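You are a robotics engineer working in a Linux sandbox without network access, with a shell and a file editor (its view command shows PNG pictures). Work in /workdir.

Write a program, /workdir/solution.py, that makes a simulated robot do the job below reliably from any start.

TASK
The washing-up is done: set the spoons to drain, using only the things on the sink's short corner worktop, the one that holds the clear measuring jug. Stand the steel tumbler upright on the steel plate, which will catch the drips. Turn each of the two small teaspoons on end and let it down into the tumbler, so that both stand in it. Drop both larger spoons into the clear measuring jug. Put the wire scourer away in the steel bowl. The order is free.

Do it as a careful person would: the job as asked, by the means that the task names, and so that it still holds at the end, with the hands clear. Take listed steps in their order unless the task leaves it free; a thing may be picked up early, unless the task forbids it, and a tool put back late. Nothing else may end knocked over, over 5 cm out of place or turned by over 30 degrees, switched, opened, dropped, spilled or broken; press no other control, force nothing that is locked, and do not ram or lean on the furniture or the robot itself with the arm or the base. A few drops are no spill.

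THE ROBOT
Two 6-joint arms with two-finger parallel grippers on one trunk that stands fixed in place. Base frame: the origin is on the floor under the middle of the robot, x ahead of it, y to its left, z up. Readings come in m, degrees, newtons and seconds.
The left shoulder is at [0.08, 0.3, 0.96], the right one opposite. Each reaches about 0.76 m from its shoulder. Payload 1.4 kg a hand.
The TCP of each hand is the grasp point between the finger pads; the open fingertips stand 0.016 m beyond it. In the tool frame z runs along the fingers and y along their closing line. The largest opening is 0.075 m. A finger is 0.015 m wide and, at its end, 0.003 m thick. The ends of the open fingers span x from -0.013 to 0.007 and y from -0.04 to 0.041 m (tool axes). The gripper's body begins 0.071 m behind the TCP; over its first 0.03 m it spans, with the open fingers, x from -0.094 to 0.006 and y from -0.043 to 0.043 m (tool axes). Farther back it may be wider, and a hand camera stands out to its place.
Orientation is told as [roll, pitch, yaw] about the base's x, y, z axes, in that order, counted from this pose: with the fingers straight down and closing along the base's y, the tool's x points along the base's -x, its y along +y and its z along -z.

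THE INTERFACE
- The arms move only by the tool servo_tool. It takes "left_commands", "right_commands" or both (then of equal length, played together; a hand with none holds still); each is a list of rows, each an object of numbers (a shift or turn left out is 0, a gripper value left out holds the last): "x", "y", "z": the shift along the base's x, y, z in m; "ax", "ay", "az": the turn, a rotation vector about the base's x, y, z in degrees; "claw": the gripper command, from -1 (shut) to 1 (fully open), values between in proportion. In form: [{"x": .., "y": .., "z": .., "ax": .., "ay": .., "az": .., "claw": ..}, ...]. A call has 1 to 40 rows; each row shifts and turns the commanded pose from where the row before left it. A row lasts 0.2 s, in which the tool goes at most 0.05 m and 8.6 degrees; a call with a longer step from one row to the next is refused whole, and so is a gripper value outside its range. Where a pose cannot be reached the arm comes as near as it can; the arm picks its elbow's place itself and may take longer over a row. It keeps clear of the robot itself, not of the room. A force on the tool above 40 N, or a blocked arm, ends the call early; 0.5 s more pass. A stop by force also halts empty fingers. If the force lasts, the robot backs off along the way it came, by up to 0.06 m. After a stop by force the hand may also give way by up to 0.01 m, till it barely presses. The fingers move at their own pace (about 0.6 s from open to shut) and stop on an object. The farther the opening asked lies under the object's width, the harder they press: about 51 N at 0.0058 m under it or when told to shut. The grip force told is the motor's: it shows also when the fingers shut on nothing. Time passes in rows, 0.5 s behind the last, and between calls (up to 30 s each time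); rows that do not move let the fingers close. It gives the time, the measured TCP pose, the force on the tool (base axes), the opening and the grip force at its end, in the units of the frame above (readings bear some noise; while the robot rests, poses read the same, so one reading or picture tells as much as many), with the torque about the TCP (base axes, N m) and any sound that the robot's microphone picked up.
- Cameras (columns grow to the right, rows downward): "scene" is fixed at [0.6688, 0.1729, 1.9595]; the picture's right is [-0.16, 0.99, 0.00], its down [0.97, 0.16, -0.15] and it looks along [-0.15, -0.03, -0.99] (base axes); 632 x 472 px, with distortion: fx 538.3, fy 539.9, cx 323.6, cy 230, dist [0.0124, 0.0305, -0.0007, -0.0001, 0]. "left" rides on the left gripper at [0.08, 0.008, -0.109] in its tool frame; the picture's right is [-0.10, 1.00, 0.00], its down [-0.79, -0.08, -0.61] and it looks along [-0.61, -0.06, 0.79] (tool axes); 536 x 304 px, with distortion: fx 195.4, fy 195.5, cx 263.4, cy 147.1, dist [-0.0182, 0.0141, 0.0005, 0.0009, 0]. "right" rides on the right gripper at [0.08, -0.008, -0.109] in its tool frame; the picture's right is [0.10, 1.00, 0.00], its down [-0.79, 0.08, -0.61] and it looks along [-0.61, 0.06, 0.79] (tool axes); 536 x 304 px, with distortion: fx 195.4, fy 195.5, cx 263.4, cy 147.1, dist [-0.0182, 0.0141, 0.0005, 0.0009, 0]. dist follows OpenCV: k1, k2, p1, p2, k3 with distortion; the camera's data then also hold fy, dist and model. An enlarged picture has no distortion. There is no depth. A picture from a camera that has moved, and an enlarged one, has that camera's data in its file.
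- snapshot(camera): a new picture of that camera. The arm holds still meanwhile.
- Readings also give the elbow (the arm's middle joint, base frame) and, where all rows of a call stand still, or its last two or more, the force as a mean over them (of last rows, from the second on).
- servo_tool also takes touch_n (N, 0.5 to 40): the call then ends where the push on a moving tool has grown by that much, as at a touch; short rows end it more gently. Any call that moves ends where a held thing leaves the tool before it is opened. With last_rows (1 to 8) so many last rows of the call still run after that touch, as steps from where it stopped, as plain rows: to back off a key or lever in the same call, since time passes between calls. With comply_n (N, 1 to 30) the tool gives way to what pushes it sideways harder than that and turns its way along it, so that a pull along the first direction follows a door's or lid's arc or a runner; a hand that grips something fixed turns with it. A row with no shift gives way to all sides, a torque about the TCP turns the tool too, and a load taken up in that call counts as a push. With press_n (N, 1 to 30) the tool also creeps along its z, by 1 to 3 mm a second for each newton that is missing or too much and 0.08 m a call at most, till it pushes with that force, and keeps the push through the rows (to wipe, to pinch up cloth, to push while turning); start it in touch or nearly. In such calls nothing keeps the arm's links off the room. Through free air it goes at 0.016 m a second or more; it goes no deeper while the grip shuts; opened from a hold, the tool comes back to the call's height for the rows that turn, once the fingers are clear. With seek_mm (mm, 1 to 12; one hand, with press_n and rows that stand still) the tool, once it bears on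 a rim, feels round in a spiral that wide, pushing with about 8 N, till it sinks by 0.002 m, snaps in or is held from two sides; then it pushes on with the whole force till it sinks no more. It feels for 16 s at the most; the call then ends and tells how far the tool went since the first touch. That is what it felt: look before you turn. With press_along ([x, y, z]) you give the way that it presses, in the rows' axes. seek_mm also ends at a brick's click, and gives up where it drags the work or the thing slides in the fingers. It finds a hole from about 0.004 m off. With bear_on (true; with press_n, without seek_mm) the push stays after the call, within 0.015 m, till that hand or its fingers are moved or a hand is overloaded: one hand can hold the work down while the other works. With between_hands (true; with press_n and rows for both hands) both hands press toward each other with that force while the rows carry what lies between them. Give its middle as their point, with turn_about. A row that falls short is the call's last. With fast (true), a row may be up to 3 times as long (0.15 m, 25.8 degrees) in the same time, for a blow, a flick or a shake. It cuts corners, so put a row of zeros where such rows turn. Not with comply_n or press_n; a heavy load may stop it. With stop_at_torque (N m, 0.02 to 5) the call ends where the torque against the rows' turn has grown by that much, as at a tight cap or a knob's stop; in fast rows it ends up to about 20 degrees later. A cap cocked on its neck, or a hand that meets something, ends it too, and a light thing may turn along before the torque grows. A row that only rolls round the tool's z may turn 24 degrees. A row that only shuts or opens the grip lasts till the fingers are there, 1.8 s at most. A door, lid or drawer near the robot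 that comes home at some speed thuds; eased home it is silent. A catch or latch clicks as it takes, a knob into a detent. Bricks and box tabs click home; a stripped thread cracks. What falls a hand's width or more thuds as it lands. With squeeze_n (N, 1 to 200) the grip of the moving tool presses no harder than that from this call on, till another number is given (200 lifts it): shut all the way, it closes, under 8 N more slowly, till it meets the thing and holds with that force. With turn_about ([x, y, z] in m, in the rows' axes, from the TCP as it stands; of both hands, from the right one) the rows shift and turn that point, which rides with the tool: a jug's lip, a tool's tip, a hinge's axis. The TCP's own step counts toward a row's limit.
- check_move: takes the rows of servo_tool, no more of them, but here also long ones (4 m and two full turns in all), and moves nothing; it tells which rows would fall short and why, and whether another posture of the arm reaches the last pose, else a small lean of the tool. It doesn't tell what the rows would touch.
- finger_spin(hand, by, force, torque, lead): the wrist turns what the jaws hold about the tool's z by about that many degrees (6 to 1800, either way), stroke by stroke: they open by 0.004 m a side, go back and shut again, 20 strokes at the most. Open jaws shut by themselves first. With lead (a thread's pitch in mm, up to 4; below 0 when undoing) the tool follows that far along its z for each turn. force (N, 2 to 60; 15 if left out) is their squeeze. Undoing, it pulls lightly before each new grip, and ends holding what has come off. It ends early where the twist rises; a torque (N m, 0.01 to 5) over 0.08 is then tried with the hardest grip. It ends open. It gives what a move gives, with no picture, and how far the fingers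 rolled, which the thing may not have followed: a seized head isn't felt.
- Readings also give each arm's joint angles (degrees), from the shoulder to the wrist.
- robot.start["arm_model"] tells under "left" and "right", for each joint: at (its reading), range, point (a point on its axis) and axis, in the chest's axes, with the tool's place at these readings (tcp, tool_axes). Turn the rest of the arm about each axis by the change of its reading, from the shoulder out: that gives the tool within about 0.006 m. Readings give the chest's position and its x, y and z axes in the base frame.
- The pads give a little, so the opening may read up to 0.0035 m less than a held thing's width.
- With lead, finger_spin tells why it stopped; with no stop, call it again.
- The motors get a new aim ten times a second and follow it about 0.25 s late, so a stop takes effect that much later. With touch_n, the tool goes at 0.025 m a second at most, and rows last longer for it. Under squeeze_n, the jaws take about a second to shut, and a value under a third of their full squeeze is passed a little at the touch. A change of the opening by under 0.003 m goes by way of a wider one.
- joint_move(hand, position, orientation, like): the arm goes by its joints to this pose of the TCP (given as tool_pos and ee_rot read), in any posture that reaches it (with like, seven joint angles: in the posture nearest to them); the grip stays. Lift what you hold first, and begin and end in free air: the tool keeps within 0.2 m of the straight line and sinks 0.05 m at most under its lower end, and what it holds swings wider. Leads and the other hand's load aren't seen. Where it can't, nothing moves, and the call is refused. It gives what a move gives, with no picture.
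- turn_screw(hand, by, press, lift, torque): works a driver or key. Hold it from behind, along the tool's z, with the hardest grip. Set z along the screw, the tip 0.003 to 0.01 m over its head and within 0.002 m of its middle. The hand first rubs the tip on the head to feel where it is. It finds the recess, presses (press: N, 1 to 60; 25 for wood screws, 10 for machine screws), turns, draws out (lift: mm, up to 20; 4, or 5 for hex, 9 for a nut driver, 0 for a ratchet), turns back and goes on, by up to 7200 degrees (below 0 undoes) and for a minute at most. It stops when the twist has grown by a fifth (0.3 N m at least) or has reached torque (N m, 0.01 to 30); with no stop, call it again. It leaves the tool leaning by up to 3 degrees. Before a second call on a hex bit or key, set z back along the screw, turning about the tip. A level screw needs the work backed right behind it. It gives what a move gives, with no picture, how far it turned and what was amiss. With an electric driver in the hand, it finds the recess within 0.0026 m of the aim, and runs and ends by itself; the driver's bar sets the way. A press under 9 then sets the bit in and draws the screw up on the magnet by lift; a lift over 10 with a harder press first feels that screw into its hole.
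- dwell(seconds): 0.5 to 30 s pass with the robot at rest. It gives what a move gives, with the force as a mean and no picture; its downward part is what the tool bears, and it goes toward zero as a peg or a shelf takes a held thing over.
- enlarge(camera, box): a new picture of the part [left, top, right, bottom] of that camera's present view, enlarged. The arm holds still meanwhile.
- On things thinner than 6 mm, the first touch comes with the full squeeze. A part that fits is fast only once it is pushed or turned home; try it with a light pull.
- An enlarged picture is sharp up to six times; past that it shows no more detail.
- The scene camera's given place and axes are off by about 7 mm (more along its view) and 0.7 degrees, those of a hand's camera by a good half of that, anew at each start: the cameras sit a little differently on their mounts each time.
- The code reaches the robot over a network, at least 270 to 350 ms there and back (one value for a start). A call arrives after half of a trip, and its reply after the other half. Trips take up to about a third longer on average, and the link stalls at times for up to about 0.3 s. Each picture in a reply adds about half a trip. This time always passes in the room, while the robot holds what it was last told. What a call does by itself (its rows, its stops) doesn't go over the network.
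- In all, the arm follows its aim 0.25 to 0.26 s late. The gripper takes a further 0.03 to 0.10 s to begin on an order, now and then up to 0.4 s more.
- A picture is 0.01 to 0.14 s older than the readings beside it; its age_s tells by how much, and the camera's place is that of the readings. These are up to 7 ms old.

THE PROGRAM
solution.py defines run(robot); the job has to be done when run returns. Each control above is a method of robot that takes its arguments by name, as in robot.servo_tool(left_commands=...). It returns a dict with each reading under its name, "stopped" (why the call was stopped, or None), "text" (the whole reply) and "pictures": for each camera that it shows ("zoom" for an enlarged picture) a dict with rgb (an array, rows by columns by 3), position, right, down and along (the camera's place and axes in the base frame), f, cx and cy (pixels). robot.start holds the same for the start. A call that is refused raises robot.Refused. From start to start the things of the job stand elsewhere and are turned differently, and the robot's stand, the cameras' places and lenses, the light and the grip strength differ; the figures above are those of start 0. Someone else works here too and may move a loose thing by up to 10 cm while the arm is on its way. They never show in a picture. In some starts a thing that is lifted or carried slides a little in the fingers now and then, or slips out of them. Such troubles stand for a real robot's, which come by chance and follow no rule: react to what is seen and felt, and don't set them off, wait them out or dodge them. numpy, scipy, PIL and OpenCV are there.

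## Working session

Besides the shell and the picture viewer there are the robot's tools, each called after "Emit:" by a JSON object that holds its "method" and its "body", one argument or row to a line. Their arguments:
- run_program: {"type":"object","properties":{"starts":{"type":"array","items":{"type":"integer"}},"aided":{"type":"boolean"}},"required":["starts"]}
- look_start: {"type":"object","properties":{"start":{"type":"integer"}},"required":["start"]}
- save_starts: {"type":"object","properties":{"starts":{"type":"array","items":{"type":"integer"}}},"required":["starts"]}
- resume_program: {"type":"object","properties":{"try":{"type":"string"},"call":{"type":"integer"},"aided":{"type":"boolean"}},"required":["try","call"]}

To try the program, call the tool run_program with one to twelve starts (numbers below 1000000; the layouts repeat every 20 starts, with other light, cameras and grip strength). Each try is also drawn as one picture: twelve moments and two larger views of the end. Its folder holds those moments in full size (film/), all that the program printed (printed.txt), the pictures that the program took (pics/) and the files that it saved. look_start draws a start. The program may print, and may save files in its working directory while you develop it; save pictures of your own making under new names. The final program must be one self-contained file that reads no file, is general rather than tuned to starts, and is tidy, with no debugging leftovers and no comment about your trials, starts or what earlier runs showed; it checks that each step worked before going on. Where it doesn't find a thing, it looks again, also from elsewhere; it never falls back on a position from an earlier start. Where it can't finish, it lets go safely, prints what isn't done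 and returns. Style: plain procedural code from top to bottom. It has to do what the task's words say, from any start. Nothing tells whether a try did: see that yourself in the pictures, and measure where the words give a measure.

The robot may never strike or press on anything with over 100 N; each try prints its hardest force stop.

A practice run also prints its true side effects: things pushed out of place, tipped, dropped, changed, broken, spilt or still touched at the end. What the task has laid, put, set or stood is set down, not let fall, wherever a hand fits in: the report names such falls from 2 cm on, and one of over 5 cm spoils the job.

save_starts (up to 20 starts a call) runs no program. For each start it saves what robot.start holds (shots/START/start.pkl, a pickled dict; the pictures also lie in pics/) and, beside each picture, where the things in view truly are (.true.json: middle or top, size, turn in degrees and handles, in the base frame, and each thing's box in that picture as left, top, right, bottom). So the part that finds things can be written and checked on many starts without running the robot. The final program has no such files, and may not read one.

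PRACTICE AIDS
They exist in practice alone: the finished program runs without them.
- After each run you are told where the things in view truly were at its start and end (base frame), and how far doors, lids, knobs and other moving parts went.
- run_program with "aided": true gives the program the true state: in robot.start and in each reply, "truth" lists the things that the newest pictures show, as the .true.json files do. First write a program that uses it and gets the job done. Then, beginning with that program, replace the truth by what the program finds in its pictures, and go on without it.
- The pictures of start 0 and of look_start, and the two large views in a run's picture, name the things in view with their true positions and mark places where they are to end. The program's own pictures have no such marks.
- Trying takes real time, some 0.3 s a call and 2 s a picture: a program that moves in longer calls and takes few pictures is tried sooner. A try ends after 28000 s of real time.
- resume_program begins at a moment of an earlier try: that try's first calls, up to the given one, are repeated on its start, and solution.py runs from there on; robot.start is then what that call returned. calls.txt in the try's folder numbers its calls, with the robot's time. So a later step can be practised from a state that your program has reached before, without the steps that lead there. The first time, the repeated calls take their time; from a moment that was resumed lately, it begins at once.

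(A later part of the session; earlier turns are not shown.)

```bash
cd /workdir && cat src/40_sight.py src/50_plan.py
```

```text
# ---------------------------------------------------------------- looking

def look_down(robot, points):
    """A sharp top view of the area round these points, from enlarged pictures of the scene camera."""
    overview = robot.snapshot(camera="scene")["pictures"]["scene"]
    size, box = np.array(overview["rgb"].shape[1::-1]), np.array([240, 180])
    where = np.clip(project(overview, points.reshape(-1, 3)), 0, size)
    low, high = where.min(0), where.max(0)
    counts = np.maximum(np.ceil((high - low - 10) / (box - 10)), 1).astype(int)
    corners = [np.linspace(low[k], high[k] - box[k], counts[k]) if counts[k] > 1 else [(low[k] + high[k] - box[k]) / 2]
               for k in (0, 1)]
    tiles = []
    for corner in np.clip(combinations(*corners).T, 0, size - box).astype(int):
        if np.all((where >= corner) & (where <= corner + box), 1).mean() > 0.01:
            tiles.append(robot.enlarge(camera="scene", box=np.r_[corner, corner + box].tolist())["pictures"]["zoom"])
    return join_views(overview, tiles)


def speckle(light, seen):
    """The worktop's fine pattern at an even strength, and where it shows."""
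    seen = shrink(seen & (np.abs(blur(light, 1.5) - blur(light, 5)) < 0.2) & (light < np.log(160)), 3)
    pattern = (blur(light, 1) - blur_where(light, seen, 4)) * seen
    return np.clip(pattern / np.sqrt(blur_where(pattern ** 2, seen, 8) + 1e-5), -2.5, 2.5), seen


def past_fingers(arm, picture):
    """The part of a hand camera's picture that the gripper does not hide."""
    usable = np.ones(picture["rgb"].shape[:2], np.uint8)
    camera = posed(picture, *arm["mount"])
    half = arm["opening"] / 2
    parts = [combinations((-0.1, 0.012), (-0.06, 0.06), (-0.075, -0.06)).T]
    for side in (-1, 1):
        parts.append(np.array([[0.011, half - 0.003, 0.02], [0.011, half + 0.007, 0.02], [-0.06, half - 0.003, -0.015],
                               [0.011, half + 0.04, -0.055], [-0.1, half + 0.03, -0.05], [0.011, half - 0.003, -0.06],
                               [-0.1, half - 0.003, -0.04]]) * [1, side, 1])
    for part in parts:
        cv2.fillConvexPoly(usable, cv2.convexHull(project(camera, part).astype(np.int32)), 0)
    return usable


def match_patches(pattern, picture, usable, search, half):
    """Points where patches of the worktop seem to be in a picture, and where they are in the pattern."""
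    patches, seen = speckle(*rectify(picture, usable))
    rays = GRID - picture["position"]
    sharp = norm(rays) ** 2 / -rays[..., 2] / picture["f"] < 0.0035
    cover = cv2.blur((seen & sharp & (pattern != 0)).astype(np.float32), (2 * half + 1,) * 2)
    wide, pairs = half + search, []
    for i, j in 12 * np.argwhere(cover[wide:-wide - 1:12, wide:-wide - 1:12] > 0.55) + wide:
        fit = cv2.matchTemplate(pattern[i - wide:i + wide + 1, j - wide:j + wide + 1],
                                patches[i - half:i + half + 1, j - half:j + half + 1], cv2.TM_CCORR) / (2 * half + 1) ** 2
        _, best, _, (b, a) = cv2.minMaxLoc(fit)
        if best > 0.15 and 0 < min(a, b) and max(a, b) < 2 * search:
            before, after = np.array([fit[a - 1, b], fit[a, b - 1]]), np.array([fit[a + 1, b], fit[a, b + 1]])
            shift = np.array([a, b]) - search + 0.5 * (before - after) / (before + after - 2 * best - 1e-9)
            pairs.append([GRID[i, j], GRID[i, j] + np.r_[shift * CELL, 0]])
    return np.swapaxes(np.reshape(pairs, (-1, 2, 3)), 0, 1)


def locate_camera(pattern, picture, usable):
    """The picture with its camera's place corrected by the worktop's speckle, or None."""
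    def shifted(x):
        return posed(picture, picture["position"] + x[:3], turn(x[3:]) @ camera_axes(picture))

    def misfit(x):
        return np.r_[(project(shifted(x), true[kept]) - pixels[kept]).ravel(), x * [5, 5, 5, 1.25, 1.25, 1.25]]

    change = np.zeros(6)
    for search, half in ((30, 18), (8, 16), (3, 14)):
        seeming, true = match_patches(pattern, shifted(change), usable, search, half)
        if len(true) < 20:
            return None
        kept, pixels = np.ones(len(true), bool), project(shifted(change), seeming)
        if search > 10:
            kept = cv2.estimateAffine2D(seeming[:, :2] / CELL, true[:, :2] / CELL, ransacReprojThreshold=3)[1].ravel() > 0
        change = least_squares(misfit, change, loss="cauchy", x_scale=[0.01] * 3 + [0.05] * 3).x
        agreeing = np.sum(norm(project(shifted(change), true) - pixels) < 1.5)
        if agreeing < max(12, 0.3 * len(true)):
            return None
    return shifted(change) if agreeing >= 60 else None


def fit_errors(arm):
    """Fits the arm's errors to the poses in which its camera was located, most closely to the last one."""
    joints, positions, axes = (np.array(part) for part in zip(*arm["sightings"]))
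    weights = np.r_[np.ones(len(joints) - 1), 4][:, None]

    def misfit(x):
        position, R = camera_at(dict(arm, errors=x * ERROR_SIZES), joints)
        return np.r_[(weights * np.c_[(position - positions) / 0.001, turn_of(R @ back(axes)) / 0.004]).ravel(), x]

    arm["errors"] = least_squares(misfit, arm["errors"] / ERROR_SIZES, loss="soft_l1", f_scale=3).x * ERROR_SIZES


def look_from_hand(arm, pattern=None):
    """A top view from the hand's camera. Given the worktop's pattern, it also refines the arm's errors."""
    picture = arm["robot"].snapshot(camera=arm["side"])["pictures"][arm["side"]]
    usable = past_fingers(arm, picture)
    for sag in [] if pattern is None else [0] if arm["sightings"] else [4, 7, 1, -2, 10]:
        located = locate_camera(pattern, posed(picture, *camera_at(arm, arm["joints"] + sag * DEG * np.eye(6)[3])), usable)
        if located:
            arm["sightings"].append((arm["joints"], located["position"], camera_axes(located)))
            fit_errors(arm)
            break
    picture = posed(picture, *camera_at(arm, arm["joints"]))
    return make_view(picture["position"], *rectify(picture, usable))


def measure_mount(arm):
    """Corrects the camera's place on the gripper by the open fingertips, seen against the light wall."""
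    side, sides = arm["side"], np.array([-1, 1])
    tips = vector(0.006, sides * (arm["opening"] / 2 + 0.0015), 0.0155)
    middle = project(posed(arm["robot"].start["pictures"][side], *arm["mount"]), tips).mean(0)
    box = np.r_[middle - [88, 50], middle + [88, 50]].astype(int).tolist()
    picture = arm["robot"].enlarge(camera=side, box=box)["pictures"]["zoom"]
    light = blur(picture["rgb"].mean(2), 0.7)
    _, parts = cv2.connectedComponents((light < 0.55 * np.median(light)).astype(np.uint8))
    pixels = []
    for half in np.array_split(np.arange(light.shape[1]), 2):
        rows, columns = np.nonzero(parts == np.argmax(np.r_[0, np.bincount(parts[-1, half])[1:]]))
        pixels.append([columns[rows <= rows.min() + 2].mean(), rows.min()])
    position, axes = arm["mount"]
    fit = least_squares(lambda x: (project(posed(picture, position + x, axes), tips) - pixels).ravel(), np.zeros(3))
    if norm(fit.x) > 0.02 or np.abs(fit.fun).max() > 3:
        return False
    arm["mount"] = (position + fit.x, axes)
    return True
# ---------------------------------------------------------------- keeping clear

TRUNK = ((-0.2, -0.36, 0.0), (0.1, 0.36, 0.98))
NO_LOAD = np.zeros((0, 3))


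def hand_shape(arm, opening, load=NO_LOAD):
    """Balls (x, y, z, radius) in the tool's frame for the gripper and its load; thin parts have no radius."""
    z = np.arange(0.016, -0.056, -0.005)
    edge = np.interp(z, [-0.05, -0.04, -0.02, 0.016], [-0.108, -0.09, -0.055, -0.013])
    outer = opening / 2 + np.interp(z, [-0.055, -0.005, 0.016], [0.033, 0.007, 0.003])
    finger = np.vstack([vector(x, y, z, 0) for x, y in ((0.007, opening / 2), (0.007, outer), (edge, opening / 2),
                                                        (edge / 2, outer))])
    body = combinations((-0.083, -0.06, -0.035, -0.01), (-0.028, 0, 0.028), (-0.082,), (0.02,)).T
    rest = [[-0.044, 0, -0.125, 0.04], [-0.044, 0, -0.166, 0.05], [0.02, 0, -0.118, 0.012], [0.05, 0, -0.118, 0.012],
            np.r_[arm["mount"][0] + [0.006, 0, -0.009], 0.022]]
    return np.vstack([finger, finger * [1, -1, 1, 1], body, rest, np.c_[load, np.zeros(len(load))]])


def box_distance(points, low, high):
    return norm(np.maximum(np.maximum(low - points, points - high), 0))


def distance_from(thing, points, thin=False):
    """How far points are from a thing. Points marked as thin may be inside a vessel."""
    kind, local = thing["kind"], (points - thing["at"]) @ about(2, thing["yaw"])
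    if kind in LENGTHS:
        local = local / LENGTHS[kind]
        return LENGTHS[kind] * np.minimum(box_distance(local, (-0.5, -0.034, 0), (0.2, 0.034, 0.1)),
                                          box_distance(local, (0.2, -0.103, 0), (0.5, 0.103, 0.1)))
    foot, rim, height, _ = SHAPES[kind]
    if thing.get("lying"):
        return box_distance(local, (-height / 2, -rim, 0), (height / 2, rim, 2 * rim))
    waist = 0.058 if kind == "bowl" else 0.6 * foot + 0.4 * rim
    beside = norm(local[..., :2]) - np.interp(local[..., 2], [0, 0.4 * height, height], [foot, waist, rim])
    above = np.maximum(local[..., 2] - height, 0)
    distance = np.hypot(np.where(thin, beside, np.maximum(beside, 0)), above)
    if kind == "jug":
        distance = np.minimum(distance, box_distance(local, (0.056, -0.014, 0.03), (0.103, 0.014, 0.137)))
        distance = np.minimum(distance, box_distance(local, (-0.073, -0.015, 0.125), (-0.058, 0.015, 0.145)))
    if thing.get("spoons") and thin is False:
        distance = np.minimum(distance, np.hypot(np.maximum(beside - 0.02, 0), np.maximum(above - 0.035, 0)))
    return distance


def clearance(arm, scene, q, shape, target=None, landing=False):
    """The least gap between the arm and the room. When landing, the thin parts may reach the worktop."""
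    position, R = pose_at(arm, q)
    parts, (read_position, _) = links(arm["side"], q + joint_errors(arm["errors"], q))
    points = position[..., None, :] + np.concatenate([shape[:, :3] @ back(R), parts - read_position[..., None, :]], -2)
    radii = np.r_[shape[:, 3], 0.06, 0.055, 0.042]
    (x, y, z), sensed = np.moveaxis(points, -1, 0), radii + (0.016 if landing else 0.04)
    gaps = np.where(landing & (radii == 0), 1.0, z - TOP)
    gaps = np.minimum(gaps, np.minimum(inside_by(scene["bounds"], "wall", points), box_distance(points, *TRUNK)))
    for thing in scene["things"]:
        reach, height = (0.11, 0.18) if thing["kind"] in ("jug", "tumbler") else (0.11, 0.05)
        near = ((x - thing["at"][0]) ** 2 + (y - thing["at"][1]) ** 2 < (reach + sensed) ** 2) & (z < TOP + height + sensed)
        if near.any():
            thin = np.broadcast_to(radii == 0, near.shape)[near] if thing is target or thing["kind"] == "plate" else False
            gaps[near] = np.minimum(gaps[near], distance_from(thing, points[near], thin))
    return (gaps - radii).min(-1)


def crowding(room, least, ample):
    """A cost that is 0 with ample room, 1 with the least, and infinite with less."""
    return np.where(room < least, np.inf, np.clip((ample - room) / (ample - least), 0, 1) ** 2)


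def choose(arm, scene, poses, costs, shape, target=None, least=np.inf):
    """Index and cost of the best of many short moves, given as poses by step and by move."""
    q = joints_for(arm, poses)
    costs = costs + 1.5 * crowding(spare_range(q).min(0), 0, 8 * DEG)
    order, best = np.argsort(costs)[:np.sum(costs < least)], None
    for first in range(0, len(order), 30):
        some = order[first:first + 30]
        if costs[some[0]] >= least:
            break
        gaps = clearance(arm, scene, q[:, some], shape, target, landing=True).min(0)
        totals = costs[some] + 5 * crowding(gaps, 0.003, 0.016)
        if totals.min() < least:
            best, least = some[np.argmin(totals)], totals.min()
    return (0, np.inf) if best is None else (best, least)


def travel(arm, scene, goal, load=NO_LOAD, rises=(0, 5, 10, 18, 30)):
    """Goes to joint angles through free air, rising on the way as far as needed. A load stays over the worktop."""
    shape, start = hand_shape(arm, arm["opening"], load), arm["joints"]
    best, least = None, np.inf
    for first, last in sorted(itertools.product(rises, repeat=2), key=sum):
        cost = 0.01 * (first + last)
        if cost >= least:
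            break
        raised = [np.clip(q + rise * DEG * np.array([0, -1, 0, 1, 0, 0]), *JOINT_RANGES)
                  for q, rise in ((start, first), (goal, last))]
        path = through(start, *raised, goal)
        gaps = clearance(arm, scene, path, shape)
        positions = pose_at(arm, path)[0]
        lengths = np.r_[0, norm(np.diff(positions, axis=0))]
        cost += 60 * np.sum(lengths * crowding(gaps, min(0.002, gaps[0] - 0.002), 0.04).clip(0, 1e6))
        if len(load):
            cost += 20 * np.sum(lengths * ~on_worktop(scene["bounds"], positions, 0.0))
        if cost < least:
            best, least = path, cost
    if least > 100:
        raise RuntimeError("there is no free way")
    follow(arm, best, STEADY if len(load) else FAST)


# ---------------------------------------------------------------- choosing grasps and releases

# Where a spoon may be gripped, as a share of its length, and which end then goes down (1 for the bowl).
SPOON_GRIPS = [(0.22, 1), (0.28, 1), (0.35, 1), (0.42, 1), (0.5, 1), (0.58, 1), (0.42, -1), (0.5, -1), (0.84, -1)]


def reach_heading(arm, point):
    return bearing(point - SHOULDERS[arm["side"]])


def body_points(thing):
    """Points on a thing where it is. The first is the middle of its foot or the end of its handle."""
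    kind = thing["kind"]
    if kind in LENGTHS:
        share = np.r_[0, np.linspace(0.03, 0.97, 22), 1]
        local = np.vstack([spoon_points(kind, share, -1), spoon_points(kind, share, 1)])
    else:
        foot, rim, height, _ = SHAPES[kind]
        rings = ((0, 0.015), (0.5, 0.026), (1, 0.015)) if kind == "scourer" else ((0, foot), (0.5, foot), (1, rim))
        local = np.vstack([np.zeros(3)] + [ring(share * height * UP, radius, 12) for share, radius in rings])
        if thing.get("lying"):
            local = (local - height / 2 * UP) @ about(1, np.pi / 2).T + (foot + rim) / 2 * UP
    return thing["at"] + local @ about(2, thing["yaw"]).T


def make_hold(arm, scene, thing, poses, costs, width, pitch, end=-1):
    """The best of some grasps that hold a thing in the same way, across this width, or None.

    The thing's lower end is toward the tool's x, and it stands upright when the tool has the given pitch.
    """
    opening = width + 0.02 if thing["kind"] in LENGTHS else WIDEST
    above = (poses[0] - 0.07 * poses[1][..., 2], poses[1])
    index, cost = choose(arm, apart_from(scene, thing), straight(above, poses, 4), costs, hand_shape(arm, opening))
    if cost == np.inf:
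        return None
    hold = {"arm": arm, "thing": thing, "cost": cost, "width": width, "opening": opening, "pitch": pitch, "end": end,
            "above": (above[0][index], above[1][index]), "grasp": (poses[0][index], poses[1][index])}
    return dict(hold, load=load_in_hand(thing, hold["grasp"]))


def load_in_hand(thing, pose):
    """The thing's points in the tool's frame, once the fingers have centred it."""
    load = (body_points(thing) - pose[0]) @ pose[1]
    if thing["kind"] in LENGTHS:
        load[:, 1] -= np.tile(load[:, 1].reshape(2, -1).mean(0), 2)
    else:
        load[:, 1] -= load[1:, 1].mean()
    return load


def spoon_holds(arm, scene, spoon):
    """Pinches from above, with the fingers tilted along the spoon and, for more reach, across it."""
    kind, holds = spoon["kind"], []
    across = np.array([0, 5, -5, 10, -10, 20, -20, 30, -30, 40, -40]) * DEG
    for (share, end), tilt in itertools.product(SPOON_GRIPS, np.arange(-40, 21, 10) * DEG):
        if share == 0.5 and end == -1 and tilt > 0:
            continue
        pinch = spoon["at"] + about(2, spoon["yaw"]) @ spoon_points(kind, share)
        width = 2 * LENGTHS[kind] * np.interp(share, *SPOON_WIDTH)
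        R = turn(across[:, None] * level(spoon["yaw"])) @ attitude(spoon["yaw"] + (end > 0) * np.pi, np.pi / 2 + tilt)
        tip = np.array([-0.003 - 0.01 * np.clip(tilt / (20 * DEG), -1, 1), 0, 0.016])
        corners = combinations((-0.013, 0.007), (-width / 2 - 0.013, width / 2 + 0.013), (0.016,)).T - tip
        lowest = (corners @ back(R))[..., 2].min(-1)
        bite = np.minimum((pinch[2] - spoon["at"][2] - 0.0005 + lowest) / -R[:, 2, 2], 0.02 if scene["failed"] else 0.009)
        positions = pinch + bite[:, None] * R[..., 2] - R @ tip
        costs = 2 * crowding(bite, 0.003, 0.008) + np.abs(across) / (12 * DEG) + (tilt / (30 * DEG)) ** 2 + (share > 0.7) * 0.5
        holds.append(make_hold(arm, scene, spoon, (positions, R), costs, width, tilt, end))
    return holds


def round_holds(arm, scene, thing):
    """Grasps across a round thing: the scourer from any side, the tumbler from the side or, lying, from above."""
    holds, swing, width = [], np.arange(-90, 91, 10) * DEG, 0.066 if thing["kind"] == "tumbler" else 0.038
    if thing.get("lying"):
        across = np.arange(-40, 41, 10) * DEG
        for tilt, along in itertools.product(np.arange(-40, 31, 10) * DEG, (0.01, 0.025)):
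            R = turn(across[:, None] * level(thing["yaw"])) @ attitude(thing["yaw"], np.pi / 2 + tilt)
            positions = thing["at"] + along * level(thing["yaw"]) + 0.03 * UP + 0 * R[..., 2]
            holds.append(make_hold(arm, scene, thing, (positions, R), np.abs(across) / (30 * DEG), width, tilt))
        return holds
    if thing["kind"] == "tumbler":
        choices = itertools.product(np.arange(10, 46, 5) * DEG, (0.055, 0.065, 0.075))
    else:
        choices = itertools.product(np.arange(40, 91, 10) * DEG, (SHAPES["scourer"][2] / 2,))
    for pitch, height in choices:
        R = attitude(reach_heading(arm, thing["at"]) + swing, pitch)
        positions = thing["at"] + height * UP + R @ ([0, 0, 0.004] if thing["kind"] == "tumbler" else [-0.003, 0, -0.009])
        holds.append(make_hold(arm, scene, thing, (positions, R), (swing / (40 * DEG)) ** 2, width, pitch))
    return holds


def lower_end(hold):
    return hold["load"][len(hold["load"]) // 2 - 1 if hold["end"] > 0 else 0] * [1, 0, 1]


def plan_release(hold, scene, target, least=np.inf):
    """Poses that lower the load into or onto its target, and their cost."""
    arm, kind = hold["arm"], hold["thing"]["kind"]
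    _, _, height, floor = SHAPES[target["kind"]]
    swings = np.array([0, 15, -15, 35, -35]) * DEG
    if kind == "tumbler":
        swing, lean, upright, short, fall = combinations(swings, [0], [1], np.arange(0, 0.041, 0.01), [0])
        costs = (short / 0.035) ** 2 + crowding(0.8 + short - norm(target["at"] - SHOULDERS[arm["side"]]), -1, 0.1) * 100
    elif kind == "scourer":
        swing, lean, upright, short, fall = combinations(swings, np.arange(-40, 21, 4) * DEG, [1], np.arange(-0.016, 0.03, 0.008),
                                                         [0.002, 0.005, 0.008, 0.011, 0.015, 0.02, 0.028])
        costs = (lean / (30 * DEG)) ** 2 + (short / 0.02) ** 2 + (fall / 0.007) ** 2
    else:
        room = SHAPES[target["kind"]][0] - 0.012
        swing, lean, upright, short, fall = combinations(swings, np.arange(-12, 31, 6) * DEG, [1, 0.3],
                                                         room * np.array([0, 0.35, 0.7, 1]), [0.006, 0.013, 0.02, 0.03])
        costs = (lean / (20 * DEG) - 0.6) ** 2 + (fall / (0.012 if kind == "teaspoon" else 0.02)) ** 2 + 0.2 * (1 - upright)
    heading = reach_heading(arm, target["at"]) + swing
    share = np.linspace(0, 1, 7)[:, None]
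    R = attitude(heading, hold["pitch"] + lean * (upright + (1 - upright) * share))
    drift = short * (share + (1 - share) * (1 if kind == "tumbler" else 0.3))
    positions = target["at"] - drift[..., None] * level(heading)
    positions -= R @ (hold["load"][1:].mean(0) if kind == "scourer" else lower_end(hold))
    positions[..., 2] = (target["at"][2] + (1 - share) * (height + (0.055 if target.get("spoons") else 0.025)) + share * (floor + fall)
                         - (R[..., 2, :] @ hold["load"].T).min(-1))
    shape = hand_shape(arm, letting_go(hold), hold["load"])
    index, cost = choose(arm, scene, (positions, R), costs + (swing / (30 * DEG)) ** 2, shape, target, least)
    return (positions[:, index], R[:, index]), cost


def letting_go(hold):
    """The opening that frees the load."""
    return hold["opening"] + (0.012 if hold["thing"]["kind"] in LENGTHS and hold["end"] < 0 else 0)


def plan_laying(hold, scene):
    """Poses that lay the load down as it lay, on free worktop within easy reach, and their cost."""
    arm, thing = hold["arm"], hold["thing"]
    heading, distance, yaw = combinations(np.arange(-60, 61, 8) * DEG, [0.3, 0.34, 0.38], np.arange(-150, 151, 30) * DEG)
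    places = SHOULDERS[arm["side"]] + distance[:, None] * level(heading)
    places[:, 2] = TOP + 0.002
    R = about(2, yaw) @ hold["grasp"][1]
    positions = places + about(2, yaw) @ (hold["grasp"][0] - thing["at"])
    points = positions[:, None] + hold["load"] @ back(R)
    room = np.min([distance_from(other, points) for other in scene["things"]]
                  + [inside_by(scene["bounds"], name, points) for name in scene["bounds"]], (0, 2))
    costs = 3 * crowding(room, 0.01, 0.08) + 2 * norm(places - thing["at"]) + 0.1 * np.abs(yaw)
    if thing.get("lying"):
        costs += 3 - 3 * np.cos(thing["yaw"] + yaw - heading)
    poses = straight((positions + 0.04 * UP, R), (positions, R), 3)
    index, cost = choose(arm, scene, poses, costs, hand_shape(arm, hold["opening"], hold["load"]))
    return (poses[0][:, index], poses[1][:, index]), cost


def same_place(thing, other):
    return thing["kind"] == other["kind"] and norm(thing["at"] - other["at"]) < 0.005


def setbacks(scene, hold):
    """A cost for the failures with this thing where it is, highest for those with a like grasp."""
    position, R = hold["grasp"]
    return sum(1 + 2 * (norm(position - other["grasp"][0]) < 0.008 and norm(turn_of(R @ other["grasp"][1].T)) < 6 * DEG)
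               for other in scene["failed"] if same_place(hold["thing"], other["thing"]))


def plan_step(arms, scene, thing, target):
    """The best hold for bringing a thing to its target, or else for laying it where it is easier to take."""
    holds = []
    for arm in arms:
        found = (spoon_holds if thing["kind"] in LENGTHS else round_holds)(arm, scene, thing)
        holds += [dict(hold, cost=hold["cost"] + (arm["side"] == "right") + setbacks(scene, hold)) for hold in found if hold]
    scene, best, least = apart_from(scene, thing), None, np.inf
    lies = thing["kind"] in LENGTHS or thing.get("lying")
    for hold in sorted(holds, key=lambda hold: hold["cost"]):
        if hold["cost"] < least and not (thing["kind"] in LENGTHS and abs(sideways(hold)) > 0.2):
            cost = hold["cost"] + plan_release(hold, scene, target, min(least, 30) - hold["cost"])[1]
            if cost < least:
                best, least = dict(hold, target=target, total=cost), cost
        if lies and hold["cost"] + 9 < least and norm(thing["at"] - SHOULDERS[hold["arm"]["side"]]) > 0.45:
            cost = hold["cost"] + 9 + plan_laying(hold, scene)[1]
            if cost < least:
                best, least = dict(hold, target=None, total=cost), cost
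    return best


def sideways(hold):
    """The slope of the line along which the fingers close."""
    return hold["grasp"][1][2, 1]
```

```bash
cd /workdir && cat src/60_job.py; cat dev/build.py dev/wrap.py dev/e6.py dev/brief.sh
```

```text
# ---------------------------------------------------------------- getting to know the worktop

WORKTOP = vector(np.arange(0.22, 0.92, 0.02)[:, None], np.arange(-0.18, 0.66, 0.02), TOP)
TARGETS = {"scourer": "bowl", "tumbler": "plate", "spoon": "jug", "teaspoon": "tumbler"}
# Poses as heading, distance from the shoulder, height, pitch and roll.
PARKING = {"left": (-68, 0.22, 1.03, 75), "right": (-30, 0.22, 1.03, 75)}
FACING_WALL = {"left": [(-10, 0.5, 1.14, 0), (0, 0.5, 1.16, -5)], "right": [(35, 0.5, 1.14, 0), (25, 0.5, 1.16, -5)]}
OVERLOOKS = {"left": [(-25, 0.6, 1.06, 45, 90), (-10, 0.63, 1.07, 30, -90), (-10, 0.45, 1.0, 60, -40),
                      (-30, 0.42, 0.99, 75, 90), (-20, 0.36, 0.98, 45, 0), (-5, 0.36, 0.99, 85, 0)],
             "right": [(25, 0.62, 1.07, 40, 90), (30, 0.55, 1.03, 55, 0), (35, 0.42, 0.99, 75, -60), (30, 0.45, 0.99, 70, 40)]}


def attempt(action, *arguments):
    """Whether an action went through; if not, the reason is printed."""
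    try:
        action(*arguments)
    except RuntimeError as trouble:
        print(f"{action.__name__}: {trouble}")
        return False
    return True


def parked(arm):
    return solve_joints(arm["side"], around_shoulder(arm, *PARKING[arm["side"]]))


def clear_the_view(arm):
    """Raises the hand from where it starts and draws it back from the worktop."""
    position, R = tool_pose(arm)
    follow(arm, through(arm["aim"], joints_for(arm, (position + 0.08 * UP, R)), parked(arm)), FAST)


def park(arm, scene):
    """Draws the hand back from the worktop, high over things whose places may have changed."""
    for rises in ((10, 18, 30), (18, 30), (0, 5)):
        if attempt(travel, arm, scene, parked(arm), NO_LOAD, rises):
            break


def calibrated(arm):
    return len(arm["sightings"]) >= 3


def look_around(arm, scene):
    """Looks with the hand's camera from many poses, to calibrate the arm and to find what the scene lacks."""
    for place in [] if arm["sightings"] else FACING_WALL[arm["side"]]:
        travel(arm, scene, joints_for(arm, around_shoulder(arm, *place)))
        if measure_mount(arm):
            break
    for place in OVERLOOKS[arm["side"]]:
        goal = joints_for(arm, around_shoulder(arm, *place))
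        if clearance(arm, scene, goal, hand_shape(arm, WIDEST)) > 0.025 and attempt(travel, arm, scene, goal):
            view = look_from_hand(arm, scene["pattern"])
            if arm["sightings"] and lacking(scene):
                find_things(view, scene)


def at_target(scene, thing):
    return thing["kind"] not in LENGTHS and any(norm((thing["at"] - target["at"])[:2]) < 0.055
                                                for target in things_of(scene, TARGETS[thing["kind"]]))


def survey(robot, before):
    """The scene as it is now. A spoon counts as put away when it lies nowhere and its vessel looks different."""
    view = look_down(robot, WORKTOP)
    scene = dict(before, view=view, things=[], pattern=speckle(view["light"], view["seen"])[0],
                 bounds=before["bounds"] or find_bounds(view))
    for old in things_of(before, *TARGETS.values()):
        vessel = find_vessel(view, scene["bounds"], old["kind"], old["at"][2], old["at"], 0.015)
        if vessel["score"] > 0.8 * LEAST_SCORES[old["kind"]]:
            scene["things"].append(vessel)
    find_things(view, scene)
    for tumbler in things_of(scene, "tumbler"):
        tumbler["at"][2] = TOP + SHAPES["plate"][3] * at_target(scene, tumbler)
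    for kind in LENGTHS:
        lying, count = len(things_of(scene, kind)), scene["put away"][kind]
        for vessel in things_of(scene, TARGETS[kind]):
            vessel["spoons"] = lying < 2
            count += lying < len(things_of(before, kind)) and change_in(view, before["view"], vessel) > 60e-6
        scene["put away"][kind] = min(count, 2 - lying)
    return scene


# ---------------------------------------------------------------- taking and putting

# The stops on the way to a grasp: the distance left, the step, and the tolerance along the tool's axes.
APPROACH = ((0.05, STEADY, 0.004), (0.035, SLOW, (0.004, 0.001, 0.01)), (0.012, SLOW, (0.004, 0.0015, 0.01)),
            (0, SLOW, (0.004, 0.003, 0.0012)))


def check_place(arm, scene, thing, view=None):
    """Raises RuntimeError if a thing no longer shows where it was.

    If it was missed there before and then found again, it is only hard to see past the hand.
    """
    if thing["kind"] in TARGETS.values():
        view = look_down(arm["robot"], thing["at"])
    if presence(view or look_from_hand(arm), thing) < 0.3 and not any(same_place(thing, other) for other in scene["missed"]):
        scene["missed"].append(thing)
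        raise RuntimeError(f"the {thing['kind']} no longer shows where it was")


def loaded(hold):
    return "lifted" in hold and 0.002 < hold["arm"]["opening"] < hold["opening"] - 0.003


def take(hold, scene):
    """Approaches the thing while watching it, grips it and lifts it."""
    arm, thing = hold["arm"], hold["thing"]
    travel(arm, scene, joints_for(arm, hold["above"]))
    set_opening(arm, hold["opening"])
    view = look_from_hand(arm, scene["pattern"])
    position, R = hold["grasp"]
    for short, step, tolerance in APPROACH:
        check_place(arm, scene, thing, view)
        pose, view = (position - short * R[:, 2], R), None
        slide_to(arm, pose, step)
        settle(arm, pose, tolerance)
        if norm(tool_pose(arm)[0] - pose[0]) > 0.012:
            raise RuntimeError("something is in the fingers' way")
    set_opening(arm, 0)
    if abs(arm["opening"] - hold["width"]) > 0.002 + 0.15 * hold["width"]:
        raise RuntimeError(f"the fingers did not close on the {thing['kind']} as meant")
    position, R = hold["gripped"] = tool_pose(arm)
    hold["load"] = load_in_hand(thing, hold["gripped"])
    hold["lifted"] = (position + 0.035 * UP - 0.012 * level(reach_heading(arm, position)), R)
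    slide_to(arm, hold["lifted"], SLOW)


def lower(arm, poses):
    """Lowers the load through poses until it is at the last one or stands on something."""
    for pose in poses:
        slide_to(arm, pose, SLOW)
        settle(arm, pose, 0.002 if pose is poses[-1] else 0.008, 2)
        if tool_pose(arm)[0][2] > pose[0][2] + 0.008:
            follow(arm, arm["joints"], SLOW)
            break
    if tool_pose(arm)[0][2] > poses[-1][0][2] + 0.04:
        raise RuntimeError("the load does not go down")


def put(hold, scene):
    """Carries the load to its target, or to a free place, lowers it and lets go."""
    arm, target = hold["arm"], hold["target"]
    (positions, R), cost = plan_release(hold, scene, target) if target else plan_laying(hold, scene)
    if cost == np.inf:
        raise RuntimeError("the load can't be put down as it is held")
    poses = list(zip(positions, R))
    travel(arm, scene, joints_for(arm, poses[0]), hold["load"])
    hold["entry"] = poses[0]
    settle(arm, poses[0], 0.003)
    if target:
        check_place(arm, scene, target)
    lower(arm, poses[2:-1:2] + [(positions[-1] + 0.012 * UP, R[-1]), poses[-1]])
    if target:
        check_place(arm, scene, target)
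    if not loaded(hold):
        raise RuntimeError("the load has left the fingers")
    hold["thing"]["at"] = positions[-1] + R[-1] @ (hold["load"][0] * [1, 0, 1])
    set_opening(arm, letting_go(hold))


def put_back(hold, scene):
    """Lowers the load to where it was taken."""
    arm = hold["arm"]
    if "entry" in hold:
        slide_to(arm, hold.pop("entry"), SLOW)
    if norm(tool_pose(arm)[0] - hold["lifted"][0]) > 0.045:
        travel(arm, scene, joints_for(arm, hold["lifted"]), hold["load"], (18, 30))
    lower(arm, [hold["lifted"], (hold["gripped"][0] + 0.001 * UP, hold["gripped"][1])])


def withdraw(hold):
    """Opens the fingers and draws them back along themselves, and upward."""
    arm = hold["arm"]
    if arm["opening"] < hold["opening"] - 0.003:
        set_opening(arm, hold["opening"])
    position, R = tool_pose(arm)
    behind, rise = combinations((0.06, 0.04, 0.02, 0), (0.01, 0.03, 0.06))
    ends = position - behind[:, None] * R[:, 2] + rise[:, None] * UP
    costs = np.abs(behind - 0.06) * 50 + rise * 10 + np.where(spare_range(joints_for(arm, (ends, R[None]))) < -3 * DEG, 9, 0)
    slide_to(arm, (ends[np.argmin(costs)], R), 1.5 * SLOW)
    set_opening(arm, WIDEST)


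def carry_out(hold, scene):
    """Moves one thing. After any trouble it is put back, if it is still held, and the hand comes free."""
    rest = apart_from(scene, hold["thing"])
    if not (attempt(take, hold, scene) and attempt(put, hold, rest)):
        scene["failed"].append(hold)
        for _ in range(3):
            if not loaded(hold) or attempt(put_back, hold, rest):
                break
    for _ in range(3):
        if attempt(withdraw, hold):
            break


# ---------------------------------------------------------------- the job

def pending(scene):
    return [thing for kind in TARGETS for thing in things_of(scene, kind) if not at_target(scene, thing)]


def next_hold(arms, scene):
    """The first thing that is easy to take, or else the easiest. The teaspoons wait for the tumbler."""
    things, best, least = pending(scene), None, np.inf
    for thing in things:
        waits = thing["kind"] == "teaspoon" and any(other["kind"] == "tumbler" for other in things)
        for target in things_of(scene, TARGETS[thing["kind"]]) if 20 * waits < least else []:
            hold = plan_step(arms if thing["kind"] == "scourer" else arms[:1], scene, thing, target)
            if hold and hold["target"] and hold["cost"] < 3 and not waits:
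                return hold
            if hold and hold["total"] + 20 * waits < least:
                best, least = hold, hold["total"] + 20 * waits
    return best


def run(robot):
    arms = [make_arm(robot, side) for side in ("left", "right")]
    for arm in arms:
        attempt(clear_the_view, arm)
    scene = survey(robot, {"bounds": None, "things": [], "put away": dict.fromkeys(LENGTHS, 0), "failed": [], "missed": []})
    for _ in range(20):
        if lacking(scene) or not calibrated(arms[0]):
            attempt(look_around, arms[0], scene)
            park(arms[0], scene)
        hold = next_hold(arms, scene)
        if not hold:
            break
        if calibrated(hold["arm"]):
            carry_out(hold, scene)
        else:
            attempt(look_around, hold["arm"], scene)
        park(hold["arm"], scene)
        scene = survey(robot, scene)
    for thing in pending(scene):
        print(f"Not done: the {thing['kind']} has not been brought to the {TARGETS[thing['kind']]}.")
    for kind in lacking(scene):
        print(f"Not done: a {kind} could not be found.")
    if not pending(scene) and not lacking(scene):
        print("The job is done.")
import sys,glob
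parts=[open(f).read().strip('\n') for f in sorted(glob.glob('/workdir/src/*.py'))]
for f in sys.argv[1:]: parts.append(open(f'/workdir/dev/{f}.py').read())
open('/workdir/solution.py','w').write('\n\n\n'.join(parts)+'\n')
import pickle,traceback,time as _time
np.set_printoptions(precision=4,suppress=True,linewidth=170)
LOG=[]
OUT=[None]
def say(*a):
    print(*a,file=OUT[0],flush=True)
class Proxy:
    def __init__(s,robot):
        s.robot=robot;s.start=robot.start;s.Refused=robot.Refused;s.last=robot.start;s.n=0;s.known={};s.busy=None;s.truth=robot.start.get('truth')
    def __getattr__(s,name):
        def call(**kw):
            r=getattr(s.robot,name)(**kw);s.n+=1
            if 'clock' in r: s.last=r
            if r.get('truth'):
                s.truth=r['truth']
                for u in s.truth:
                    k=u['name'].split()[-1]
                    if 'centre' in u and (k in SHAPES or k in LENGTHS):
                        c=np.array(u['centre']);old=s.known.setdefault(k,[])
                        hand=min(norm(np.array(s.last[a+'_tool_pos'])-c) for a in('left','right'))
                        if not any(norm(c-o)<0.012 for o in old):
                            if len(old)>=(2 if k in LENGTHS else 1) and (hand>0.1 or k!=s.busy): say('MOVED',k,mm(c),'tilt',u['tilt'],'from',mm(min(old,key=lambda o:norm(c-o))),'hand',round(hand,3),'n',s.n,'t',s.last['clock'])
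                            old.append(c)
            if r.get('stopped'): say('STOP',s.n,r['stopped'],'|',r['text'][:300])
            elif name=='servo_tool' and (r.get('sound') or 'thud' in r['text']): say('TEXT',s.n,r.get('sound'),r['text'][-200:])
            LOG.append((name,kw,r))
            return r
        return call
def wrapped(body):
    def go(robot):
        OUT[0]=open('out.txt','w');P=Proxy(robot);LOG.append(('start',{},robot.start))
        try: body(P)
        except Exception: say(traceback.format_exc());print(traceback.format_exc()[-600:])
        pickle.dump(LOG,open('log.pkl','wb'))
    return go
def mm(v): return np.round(np.asarray(v)*1000,1)
def dg(v): return np.round(np.asarray(v)/DEG,2)
def _wrap(name,after=None,before=None):
    f=globals()[name]
    def g(*a,**k):
        if before: before(*a,**k)
        r=f(*a,**k)
        if after: after(r,*a,**k)
        return r
    g.__name__=name;globals()[name]=g
ST={}
def _n(): return f"n{ST['robot'].n} t{ST['robot'].last['clock']}"
def _print(*a): say('PRINT',*a,_n());_builtin_print(*a)
_builtin_print=print
def say(*a): _builtin_print(*a,file=OUT[0],flush=True)
print=_print
def _pres(r,view,thing):
    x=''
    if thing['kind'] in LENGTHS: x=f" seen {spoon_match(view,thing)[1].sum():.0f}"
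    say(f"   presence {thing['kind']} {r:.2f}{x}",_n())
_wrap('presence',_pres)
_wrap('change_in',lambda r,v,e,ves: say(f"   change {ves['kind']} {r*1e6:.0f}"))
def _survey(r,robot,before):
    say('SURVEY',' '.join(f"{t['kind'][:3]}{np.round(t['at'][:2]*1000).astype(int).tolist()}{t['score']:.2f}"+'d'*bool(t.get('face_down')) for t in r['things']),r['put away'],_n())
    if 'view' in before: say('   changes',[(t['kind'],round(1e6*_change(r['view'],before['view'],t))) for t in things_of(r,'jug','tumbler')])
_change=lambda v,e,ves: np.sum(norm(v["edges"]-e["edges"])[covered(v,ring(ves["at"]+SHAPES[ves['kind']][2]*UP,SHAPES[ves['kind']][1]))]>0.6)*1e-6
_wrap('survey',_survey)
_wrap('look_around',lambda r,arm,scene: say('LOOKED',arm['side'],len(arm['sightings']),dg(arm['errors'][:7]),[t['kind'] for t in scene['things']],_n()))
def _co(h,scene):
    ST['robot'].busy=h['thing']['kind']
    say('HOLD',h['thing']['kind'],h['arm']['side'],f"cost {h['cost']:.1f}/{h['total']:.1f} beta {h['pitch']/DEG:.0f} end {h['end']} lever {norm(lower_end(h)):.3f} width {h['width']:.4f}",'RELAY'*(h['target'] is None),_n())
_wrap('carry_out',None,_co)
_wrap('settle',lambda r,arm,pose,*a: say('   settle',mm((tool_pose(arm)[0]-pose[0])@pose[1]),'dz',mm(tool_pose(arm)[0][2]-pose[0][2]),'w',arm['opening'],'F',ST['robot'].last[arm['side']+'_ft_force'],_n()))
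_wrap('set_opening',lambda r,arm,o: say('   opening',round(o,4),'->',arm['opening'],_n()))
_run=run
def body(robot):
    ST['robot']=robot;_run(robot)
run=wrapped(body)
#!/bin/bash
# compact log: presences on one line
for d in "$@"; do echo "== $d"; python3 - "$d" <<'PY'
import sys,re
line=''
for l in open(sys.argv[1]+'/out.txt'):
    w=l.split()
    if not w: continue
    if w[0]=='presence': line+=f" {w[1][:3]}:{w[2]}"+(f"/{w[4]}" if w[3]=='seen' else '')
    elif w[0]=='opening':
        if w[1]=='0': line+=f" grip {w[3]}"
    elif w[0] in('change','changes'): line+=' '+''.join(w[1:]) if w[0]=='changes' else ''
    elif w[0]=='settle':
        m=re.search(r'\[(.*?)\]',l);v=[float(x) for x in m.group(1).split()]
        if max(map(abs,v))>5.5: line+=f" E{v}"
    elif w[0] in('HOLD','SURVEY','LOOKED','PRINT','MOVED','STOP','Traceback'):
        if w[0]=='SURVEY': l='S '+' '.join(re.sub(r'\[.*?\]',' ',l[7:l.index('{')]).split())
        if line: print('     ',line);line=''
        print(l.strip()[:170])
print(line)
PY
done
```

```bash
cd /workdir && cat dev/data.py dev/mkdata.py dev/t_st.py dev/t_plan.py dev/replay.py; ls dev/data | wc -l; ls runs; grep -h MOVED runs/01[01]*/out.txt | head -40
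```

```text
import sys,pickle,glob,os,time; sys.path.insert(0,'/workdir/dev')
for f in sorted(glob.glob('/workdir/src/*.py')): exec(open(f).read())
from mont import mont
np.set_printoptions(precision=3,suppress=True,linewidth=170)
def load(f):
    d=pickle.load(open(f,'rb'));l=d['light'].astype(np.float32)
    return make_view(d['eye'],l,np.unpackbits(d['seen'])[:l.size].reshape(l.shape)>0),d['truth']
def truth_things(tr):
    th=[]
    for u in tr or []:
        k=u['name'].split()[-1]
        if 'centre' in u and (k in SHAPES or k in LENGTHS):
            p=np.array(u['centre'][:2])-(0.0155*level(u['yaw']*DEG)[:2] if k=='jug' else 0)
            th.append(dict(kind=k,at=np.r_[p,u['foot_top_z'][0]],yaw=u['yaw']*DEG,tilt=u['tilt'],score=1))
    return th
def crop(view,p,h=80,s=2):
    c=flatten(view,p).astype(int);im=np.pad(view['light'],200,mode='edge')[c[0]+200-h:c[0]+200+h,c[1]+200-h:c[1]+200+h]
    return cv2.resize(np.uint8(np.clip((im-3.0)/2.6,0,1)*255),None,fx=s,fy=s,interpolation=cv2.INTER_CUBIC)
import sys,pickle,glob,os
for f in sorted(glob.glob('src/[13]*.py')): exec(open(f).read())
for f in sorted(glob.glob('runs/*/log.pkl')):
    name=f.split('/')[1]
    if name<'005' or glob.glob(f'dev/data/{name}_*'): continue
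    L=pickle.load(open(f,'rb'))
    if len(L[0])==2: L=[('enlarge' if t=='tile' else 'x',{'camera':'scene'},r) for t,r in L]
    for i,(n,kw,r) in enumerate(L):
        if n!='start' and 'scene' in (r.get('pictures') or {}):
            t=[]
            for m,k,s in L[i+1:]:
                if m!='enlarge' or k['camera']!='scene': break
                t.append(s['pictures']['zoom'])
            if len(t)>=4:
                v=join_views(r['pictures']['scene'],t)
                pickle.dump(dict(eye=v['eye'],light=v['light'].astype(np.float16),seen=np.packbits(rectify(r['pictures']['scene'])[1]),truth=r.get('truth')),open(f'dev/data/{name}_{i:03d}.pkl','wb'))
exec(open('dev/data.py').read())
ims=[];lab=[];seen=set()
for f in sorted(glob.glob('dev/data/011*')):
    v,tr=load(f);th=truth_things(tr)
    for vk,k in (('jug','spoon'),('tumbler','teaspoon')):
        ves=[t for t in th if t['kind']==vk][0]
        ins=[t for t in th if t['kind']==k and norm((t['at']-ves['at'])[:2])<0.05]
        key=(f.split('_')[1],vk,len(ins))
        if len(ins)>=1 and key not in seen:
            seen.add(key);h=110 if vk=='jug' else 70
            ims.append(np.dstack([crop(v,ves['at']+0.08*UP,h,150/h)]*3));lab.append(f[13:-4]+f" {ins[0]['tilt']} {ins[0]['yaw']/DEG:.0f}")
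mont(ims,'view/a.png',6,300,lab)
import sys,pickle,glob,json,time,types; sys.path.insert(0,'dev')
for f in sorted(glob.glob('src/*.py')): exec(open(f).read())
np.set_printoptions(precision=3,suppress=True,linewidth=160)
def from_truth(tr):
    th=[]
    for u in tr:
        k=u['name'].split()[-1]
        if 'centre' in u and (k in SHAPES or k in LENGTHS):
            p=np.array(u['centre'][:2])-(0.0155*level(u['yaw']*DEG)[:2] if k=='jug' else 0)
            th.append(dict(kind=k,at=np.r_[p,TOP],yaw=u['yaw']*DEG,score=1))
    return th
def load(s):
    d=pickle.load(open(f'shots/{s}/start.pkl','rb'));robot=types.SimpleNamespace(start=d)
    b=find_bounds(join_views(d['pictures']['scene'],[]))
    b['wall']=(round((b['wall'][0]+.6*b['wall'][1]+(0.02 if s==14 else -0.008))/0.05)*0.05,0)
    return robot,dict(bounds=b,failed=[],things=from_truth(json.load(open(f'shots/{s}/pics/000_scene.true.json'))['things']))
def describe(h,scene):
    if h is None: return 'NONE'
    t=h['thing'];s=f"{t['kind'][:3]} {h['arm']['side'][0]} c{h['cost']:.1f}/{h['total']:.1f} b{h['pitch']/DEG:.0f}"
    if t['kind'] in LENGTHS: s+=f" e{h['end']} l{norm(lower_end(h))*100:.0f} g{np.arcsin(sideways(h))/DEG:.0f}"
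    if h['target'] is None: return s+' RELAY'
    (p,R),c=plan_release(h,apart_from(scene,t),h['target']);tg=h['target']
    fall=(p[-1]+h['load']@R[-1].T)[:,2].min()-tg['at'][2]-SHAPES[tg['kind']][3]
    return s+f" p{-np.arcsin(R[-1][2,2])/DEG:.0f} f{fall*1000:.0f}"
if __name__=='__main__':
  for s in map(int,sys.argv[1:]) if len(sys.argv)>1 else range(20):
    robot,scene=load(s);arms=[make_arm(robot,'left'),make_arm(robot,'right')];t0=time.time();o=[]
    for a in arms: a['errors'][3]=2*DEG
    get=lambda k:[t for t in scene['things'] if t['kind']==k]
    for kind,tk in (('scourer','bowl'),('tumbler','plate'),('spoon','jug'),('teaspoon','tumbler')):
        for t in get(kind):
            tg=get(tk)[0];h=plan_step(arms if kind=='scourer' else arms[:1],scene,t,tg);o.append(describe(h,scene))
            if kind=='tumbler':
                (p,R),c=plan_release(h,apart_from(scene,t),tg);t['at']=p[-1]+R[-1]@lower_end(h);o[-1]+=f" s{norm(t['at']-tg['at'])*1000:.0f}"
            else: scene=apart_from(scene,t);tg['spoons']=kind in LENGTHS
    print(s,' | '.join(o),'%.0fs'%(time.time()-t0),flush=True)
"""replay(run, upto, source=None): runs the run's own program on its logged replies, up to a call; returns (globals, traceback frames)."""
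import sys,pickle,io,types
class Done(Exception): pass
def replay(run,upto,patch=None,source=None):
    L=pickle.load(open(run+'/log.pkl','rb'))
    src=source or open(run+'/solution.py').read().split('import pickle,traceback')[0]
    G={};exec(src,G)
    class R:
        start=L[0][2];n=0
        class Refused(Exception): pass
        def __getattr__(s,name):
            def call(**kw):
                R.n+=1
                if R.n>=upto: raise Done()
                assert L[R.n][0]==name,(R.n,name,L[R.n][0])
                return L[R.n][2]
            return call
    if patch: patch(G,R)
    try: G['run'](R())
    except Done:
        tb=sys.exc_info()[2];F={}
        while tb: F[tb.tb_frame.f_code.co_name]=tb.tb_frame.f_locals;tb=tb.tb_next
        return G,F
    return G,{}
106
002_start13
003_start0
004_start0
005_start20
005_start23
005_start27
005_start33
006_start40
007_start41
007_start42
008_start1
009_start0
009_start2
009_start3
009_start4
009_start5
009_start6
009_start7
009_start8
010_start10
010_start11
010_start12
010_start13
010_start14
010_start15
010_start16
010_start17
010_start18
010_start19
010_start9
011_start10
011_start14
011_start18
011_start19
011_start2
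011_start9
MOVED teaspoon [463. 263. 827.] tilt 13 from [450. 230. 827.] hand 0.108 n 172 t 363.0
MOVED teaspoon [454. 252. 827.] tilt 18 from [463. 263. 827.] hand 0.118 n 173 t 363.0
MOVED spoon [791. 180. 904.] tilt 54 from [780. 182. 924.] hand 0.103 n 87 t 185.4
MOVED spoon [366.  96. 862.] tilt 2 from [375.  92. 829.] hand 0.011 n 146 t 311.0
MOVED spoon [ 690.  422. 1066.] tilt 77 from [ 780.  184. 1082.] hand 0.019 n 147 t 319.3
MOVED spoon [ 693.  423. 1021.] tilt 77 from [ 690.  422. 1066.] hand 0.019 n 151 t 324.8
MOVED spoon [691. 422. 977.] tilt 78 from [ 693.  423. 1021.] hand 0.019 n 152 t 327.2
MOVED spoon [690. 423. 958.] tilt 78 from [691. 422. 977.] hand 0.019 n 153 t 329.4
MOVED spoon [714. 422. 935.] tilt 62 from [690. 423. 958.] hand 0.041 n 158 t 337.9
MOVED spoon [704. 409. 914.] tilt 71 from [714. 422. 935.] hand 0.098 n 159 t 341.0
MOVED scourer [537.  69. 837.] tilt 0 from [500.  61. 837.] hand 0.107 n 31 t 81.1
MOVED spoon [602. 260. 902.] tilt 52 from [589. 252. 926.] hand 0.111 n 89 t 190.3
MOVED spoon [476. 161. 829.] tilt 0 from [487. 151. 829.] hand 0.178 n 108 t 231.2
MOVED spoon [774. 211. 902.] tilt 52 from [749. 212. 940.] hand 0.125 n 122 t 229.3
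MOVED tumbler [475. 386. 866.] tilt 0 from [383. 415. 866.] hand 0.152 n 87 t 190.7
MOVED spoon [778. 151. 905.] tilt 55 from [776. 151. 917.] hand 0.102 n 190 t 360.1
MOVED spoon [787. 143. 907.] tilt 131 from [802. 140. 902.] hand 0.172 n 320 t 633.7
MOVED jug [792. 127. 899.] tilt 10 from [805. 123. 892.] hand 0.181 n 320 t 633.7
MOVED jug [778. 132. 892.] tilt 0 from [792. 127. 899.] hand 0.086 n 323 t 641.2
MOVED spoon [412. 191. 829.] tilt 14 from [478. 230. 829.] hand 0.142 n 104 t 215.2
MOVED spoon [792.  83. 904.] tilt 54 from [772.  94. 925.] hand 0.121 n 142 t 283.3
MOVED spoon [452.  74. 829.] tilt 3 from [458.  17. 829.] hand 0.134 n 156 t 313.7
MOVED spoon [451.  98. 829.] tilt 0 from [452.  74. 829.] hand 0.155 n 157 t 313.7
MOVED spoon [781.  77. 902.] tilt 52 from [792.  83. 904.] hand 0.119 n 200 t 397.9
MOVED jug [721. 130. 892.] tilt 0 from [749. 207. 892.] hand 0.208 n 17 t 39.8
MOVED spoon [ 743.  130. 1080.] tilt 77 from [511. 233. 853.] hand 0.102 n 265 t 526.0
MOVED spoon [ 745.  129. 1011.] tilt 77 from [ 743.  130. 1080.] hand 0.103 n 268 t 530.2
MOVED spoon [ 741.  129. 1029.] tilt 78 from [ 745.  129. 1011.] hand 0.104 n 269 t 531.5
MOVED spoon [735. 130. 977.] tilt 78 from [ 745.  129. 1011.] hand 0.102 n 270 t 535.0
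MOVED spoon [731. 135. 938.] tilt 78 from [735. 130. 977.] hand 0.101 n 271 t 537.2
MOVED spoon [741. 129. 904.] tilt 54 from [731. 135. 938.] hand 0.126 n 275 t 541.6
MOVED spoon [468. 153. 829.] tilt 4 from [484. 148. 829.] hand 0.159 n 304 t 592.7
```

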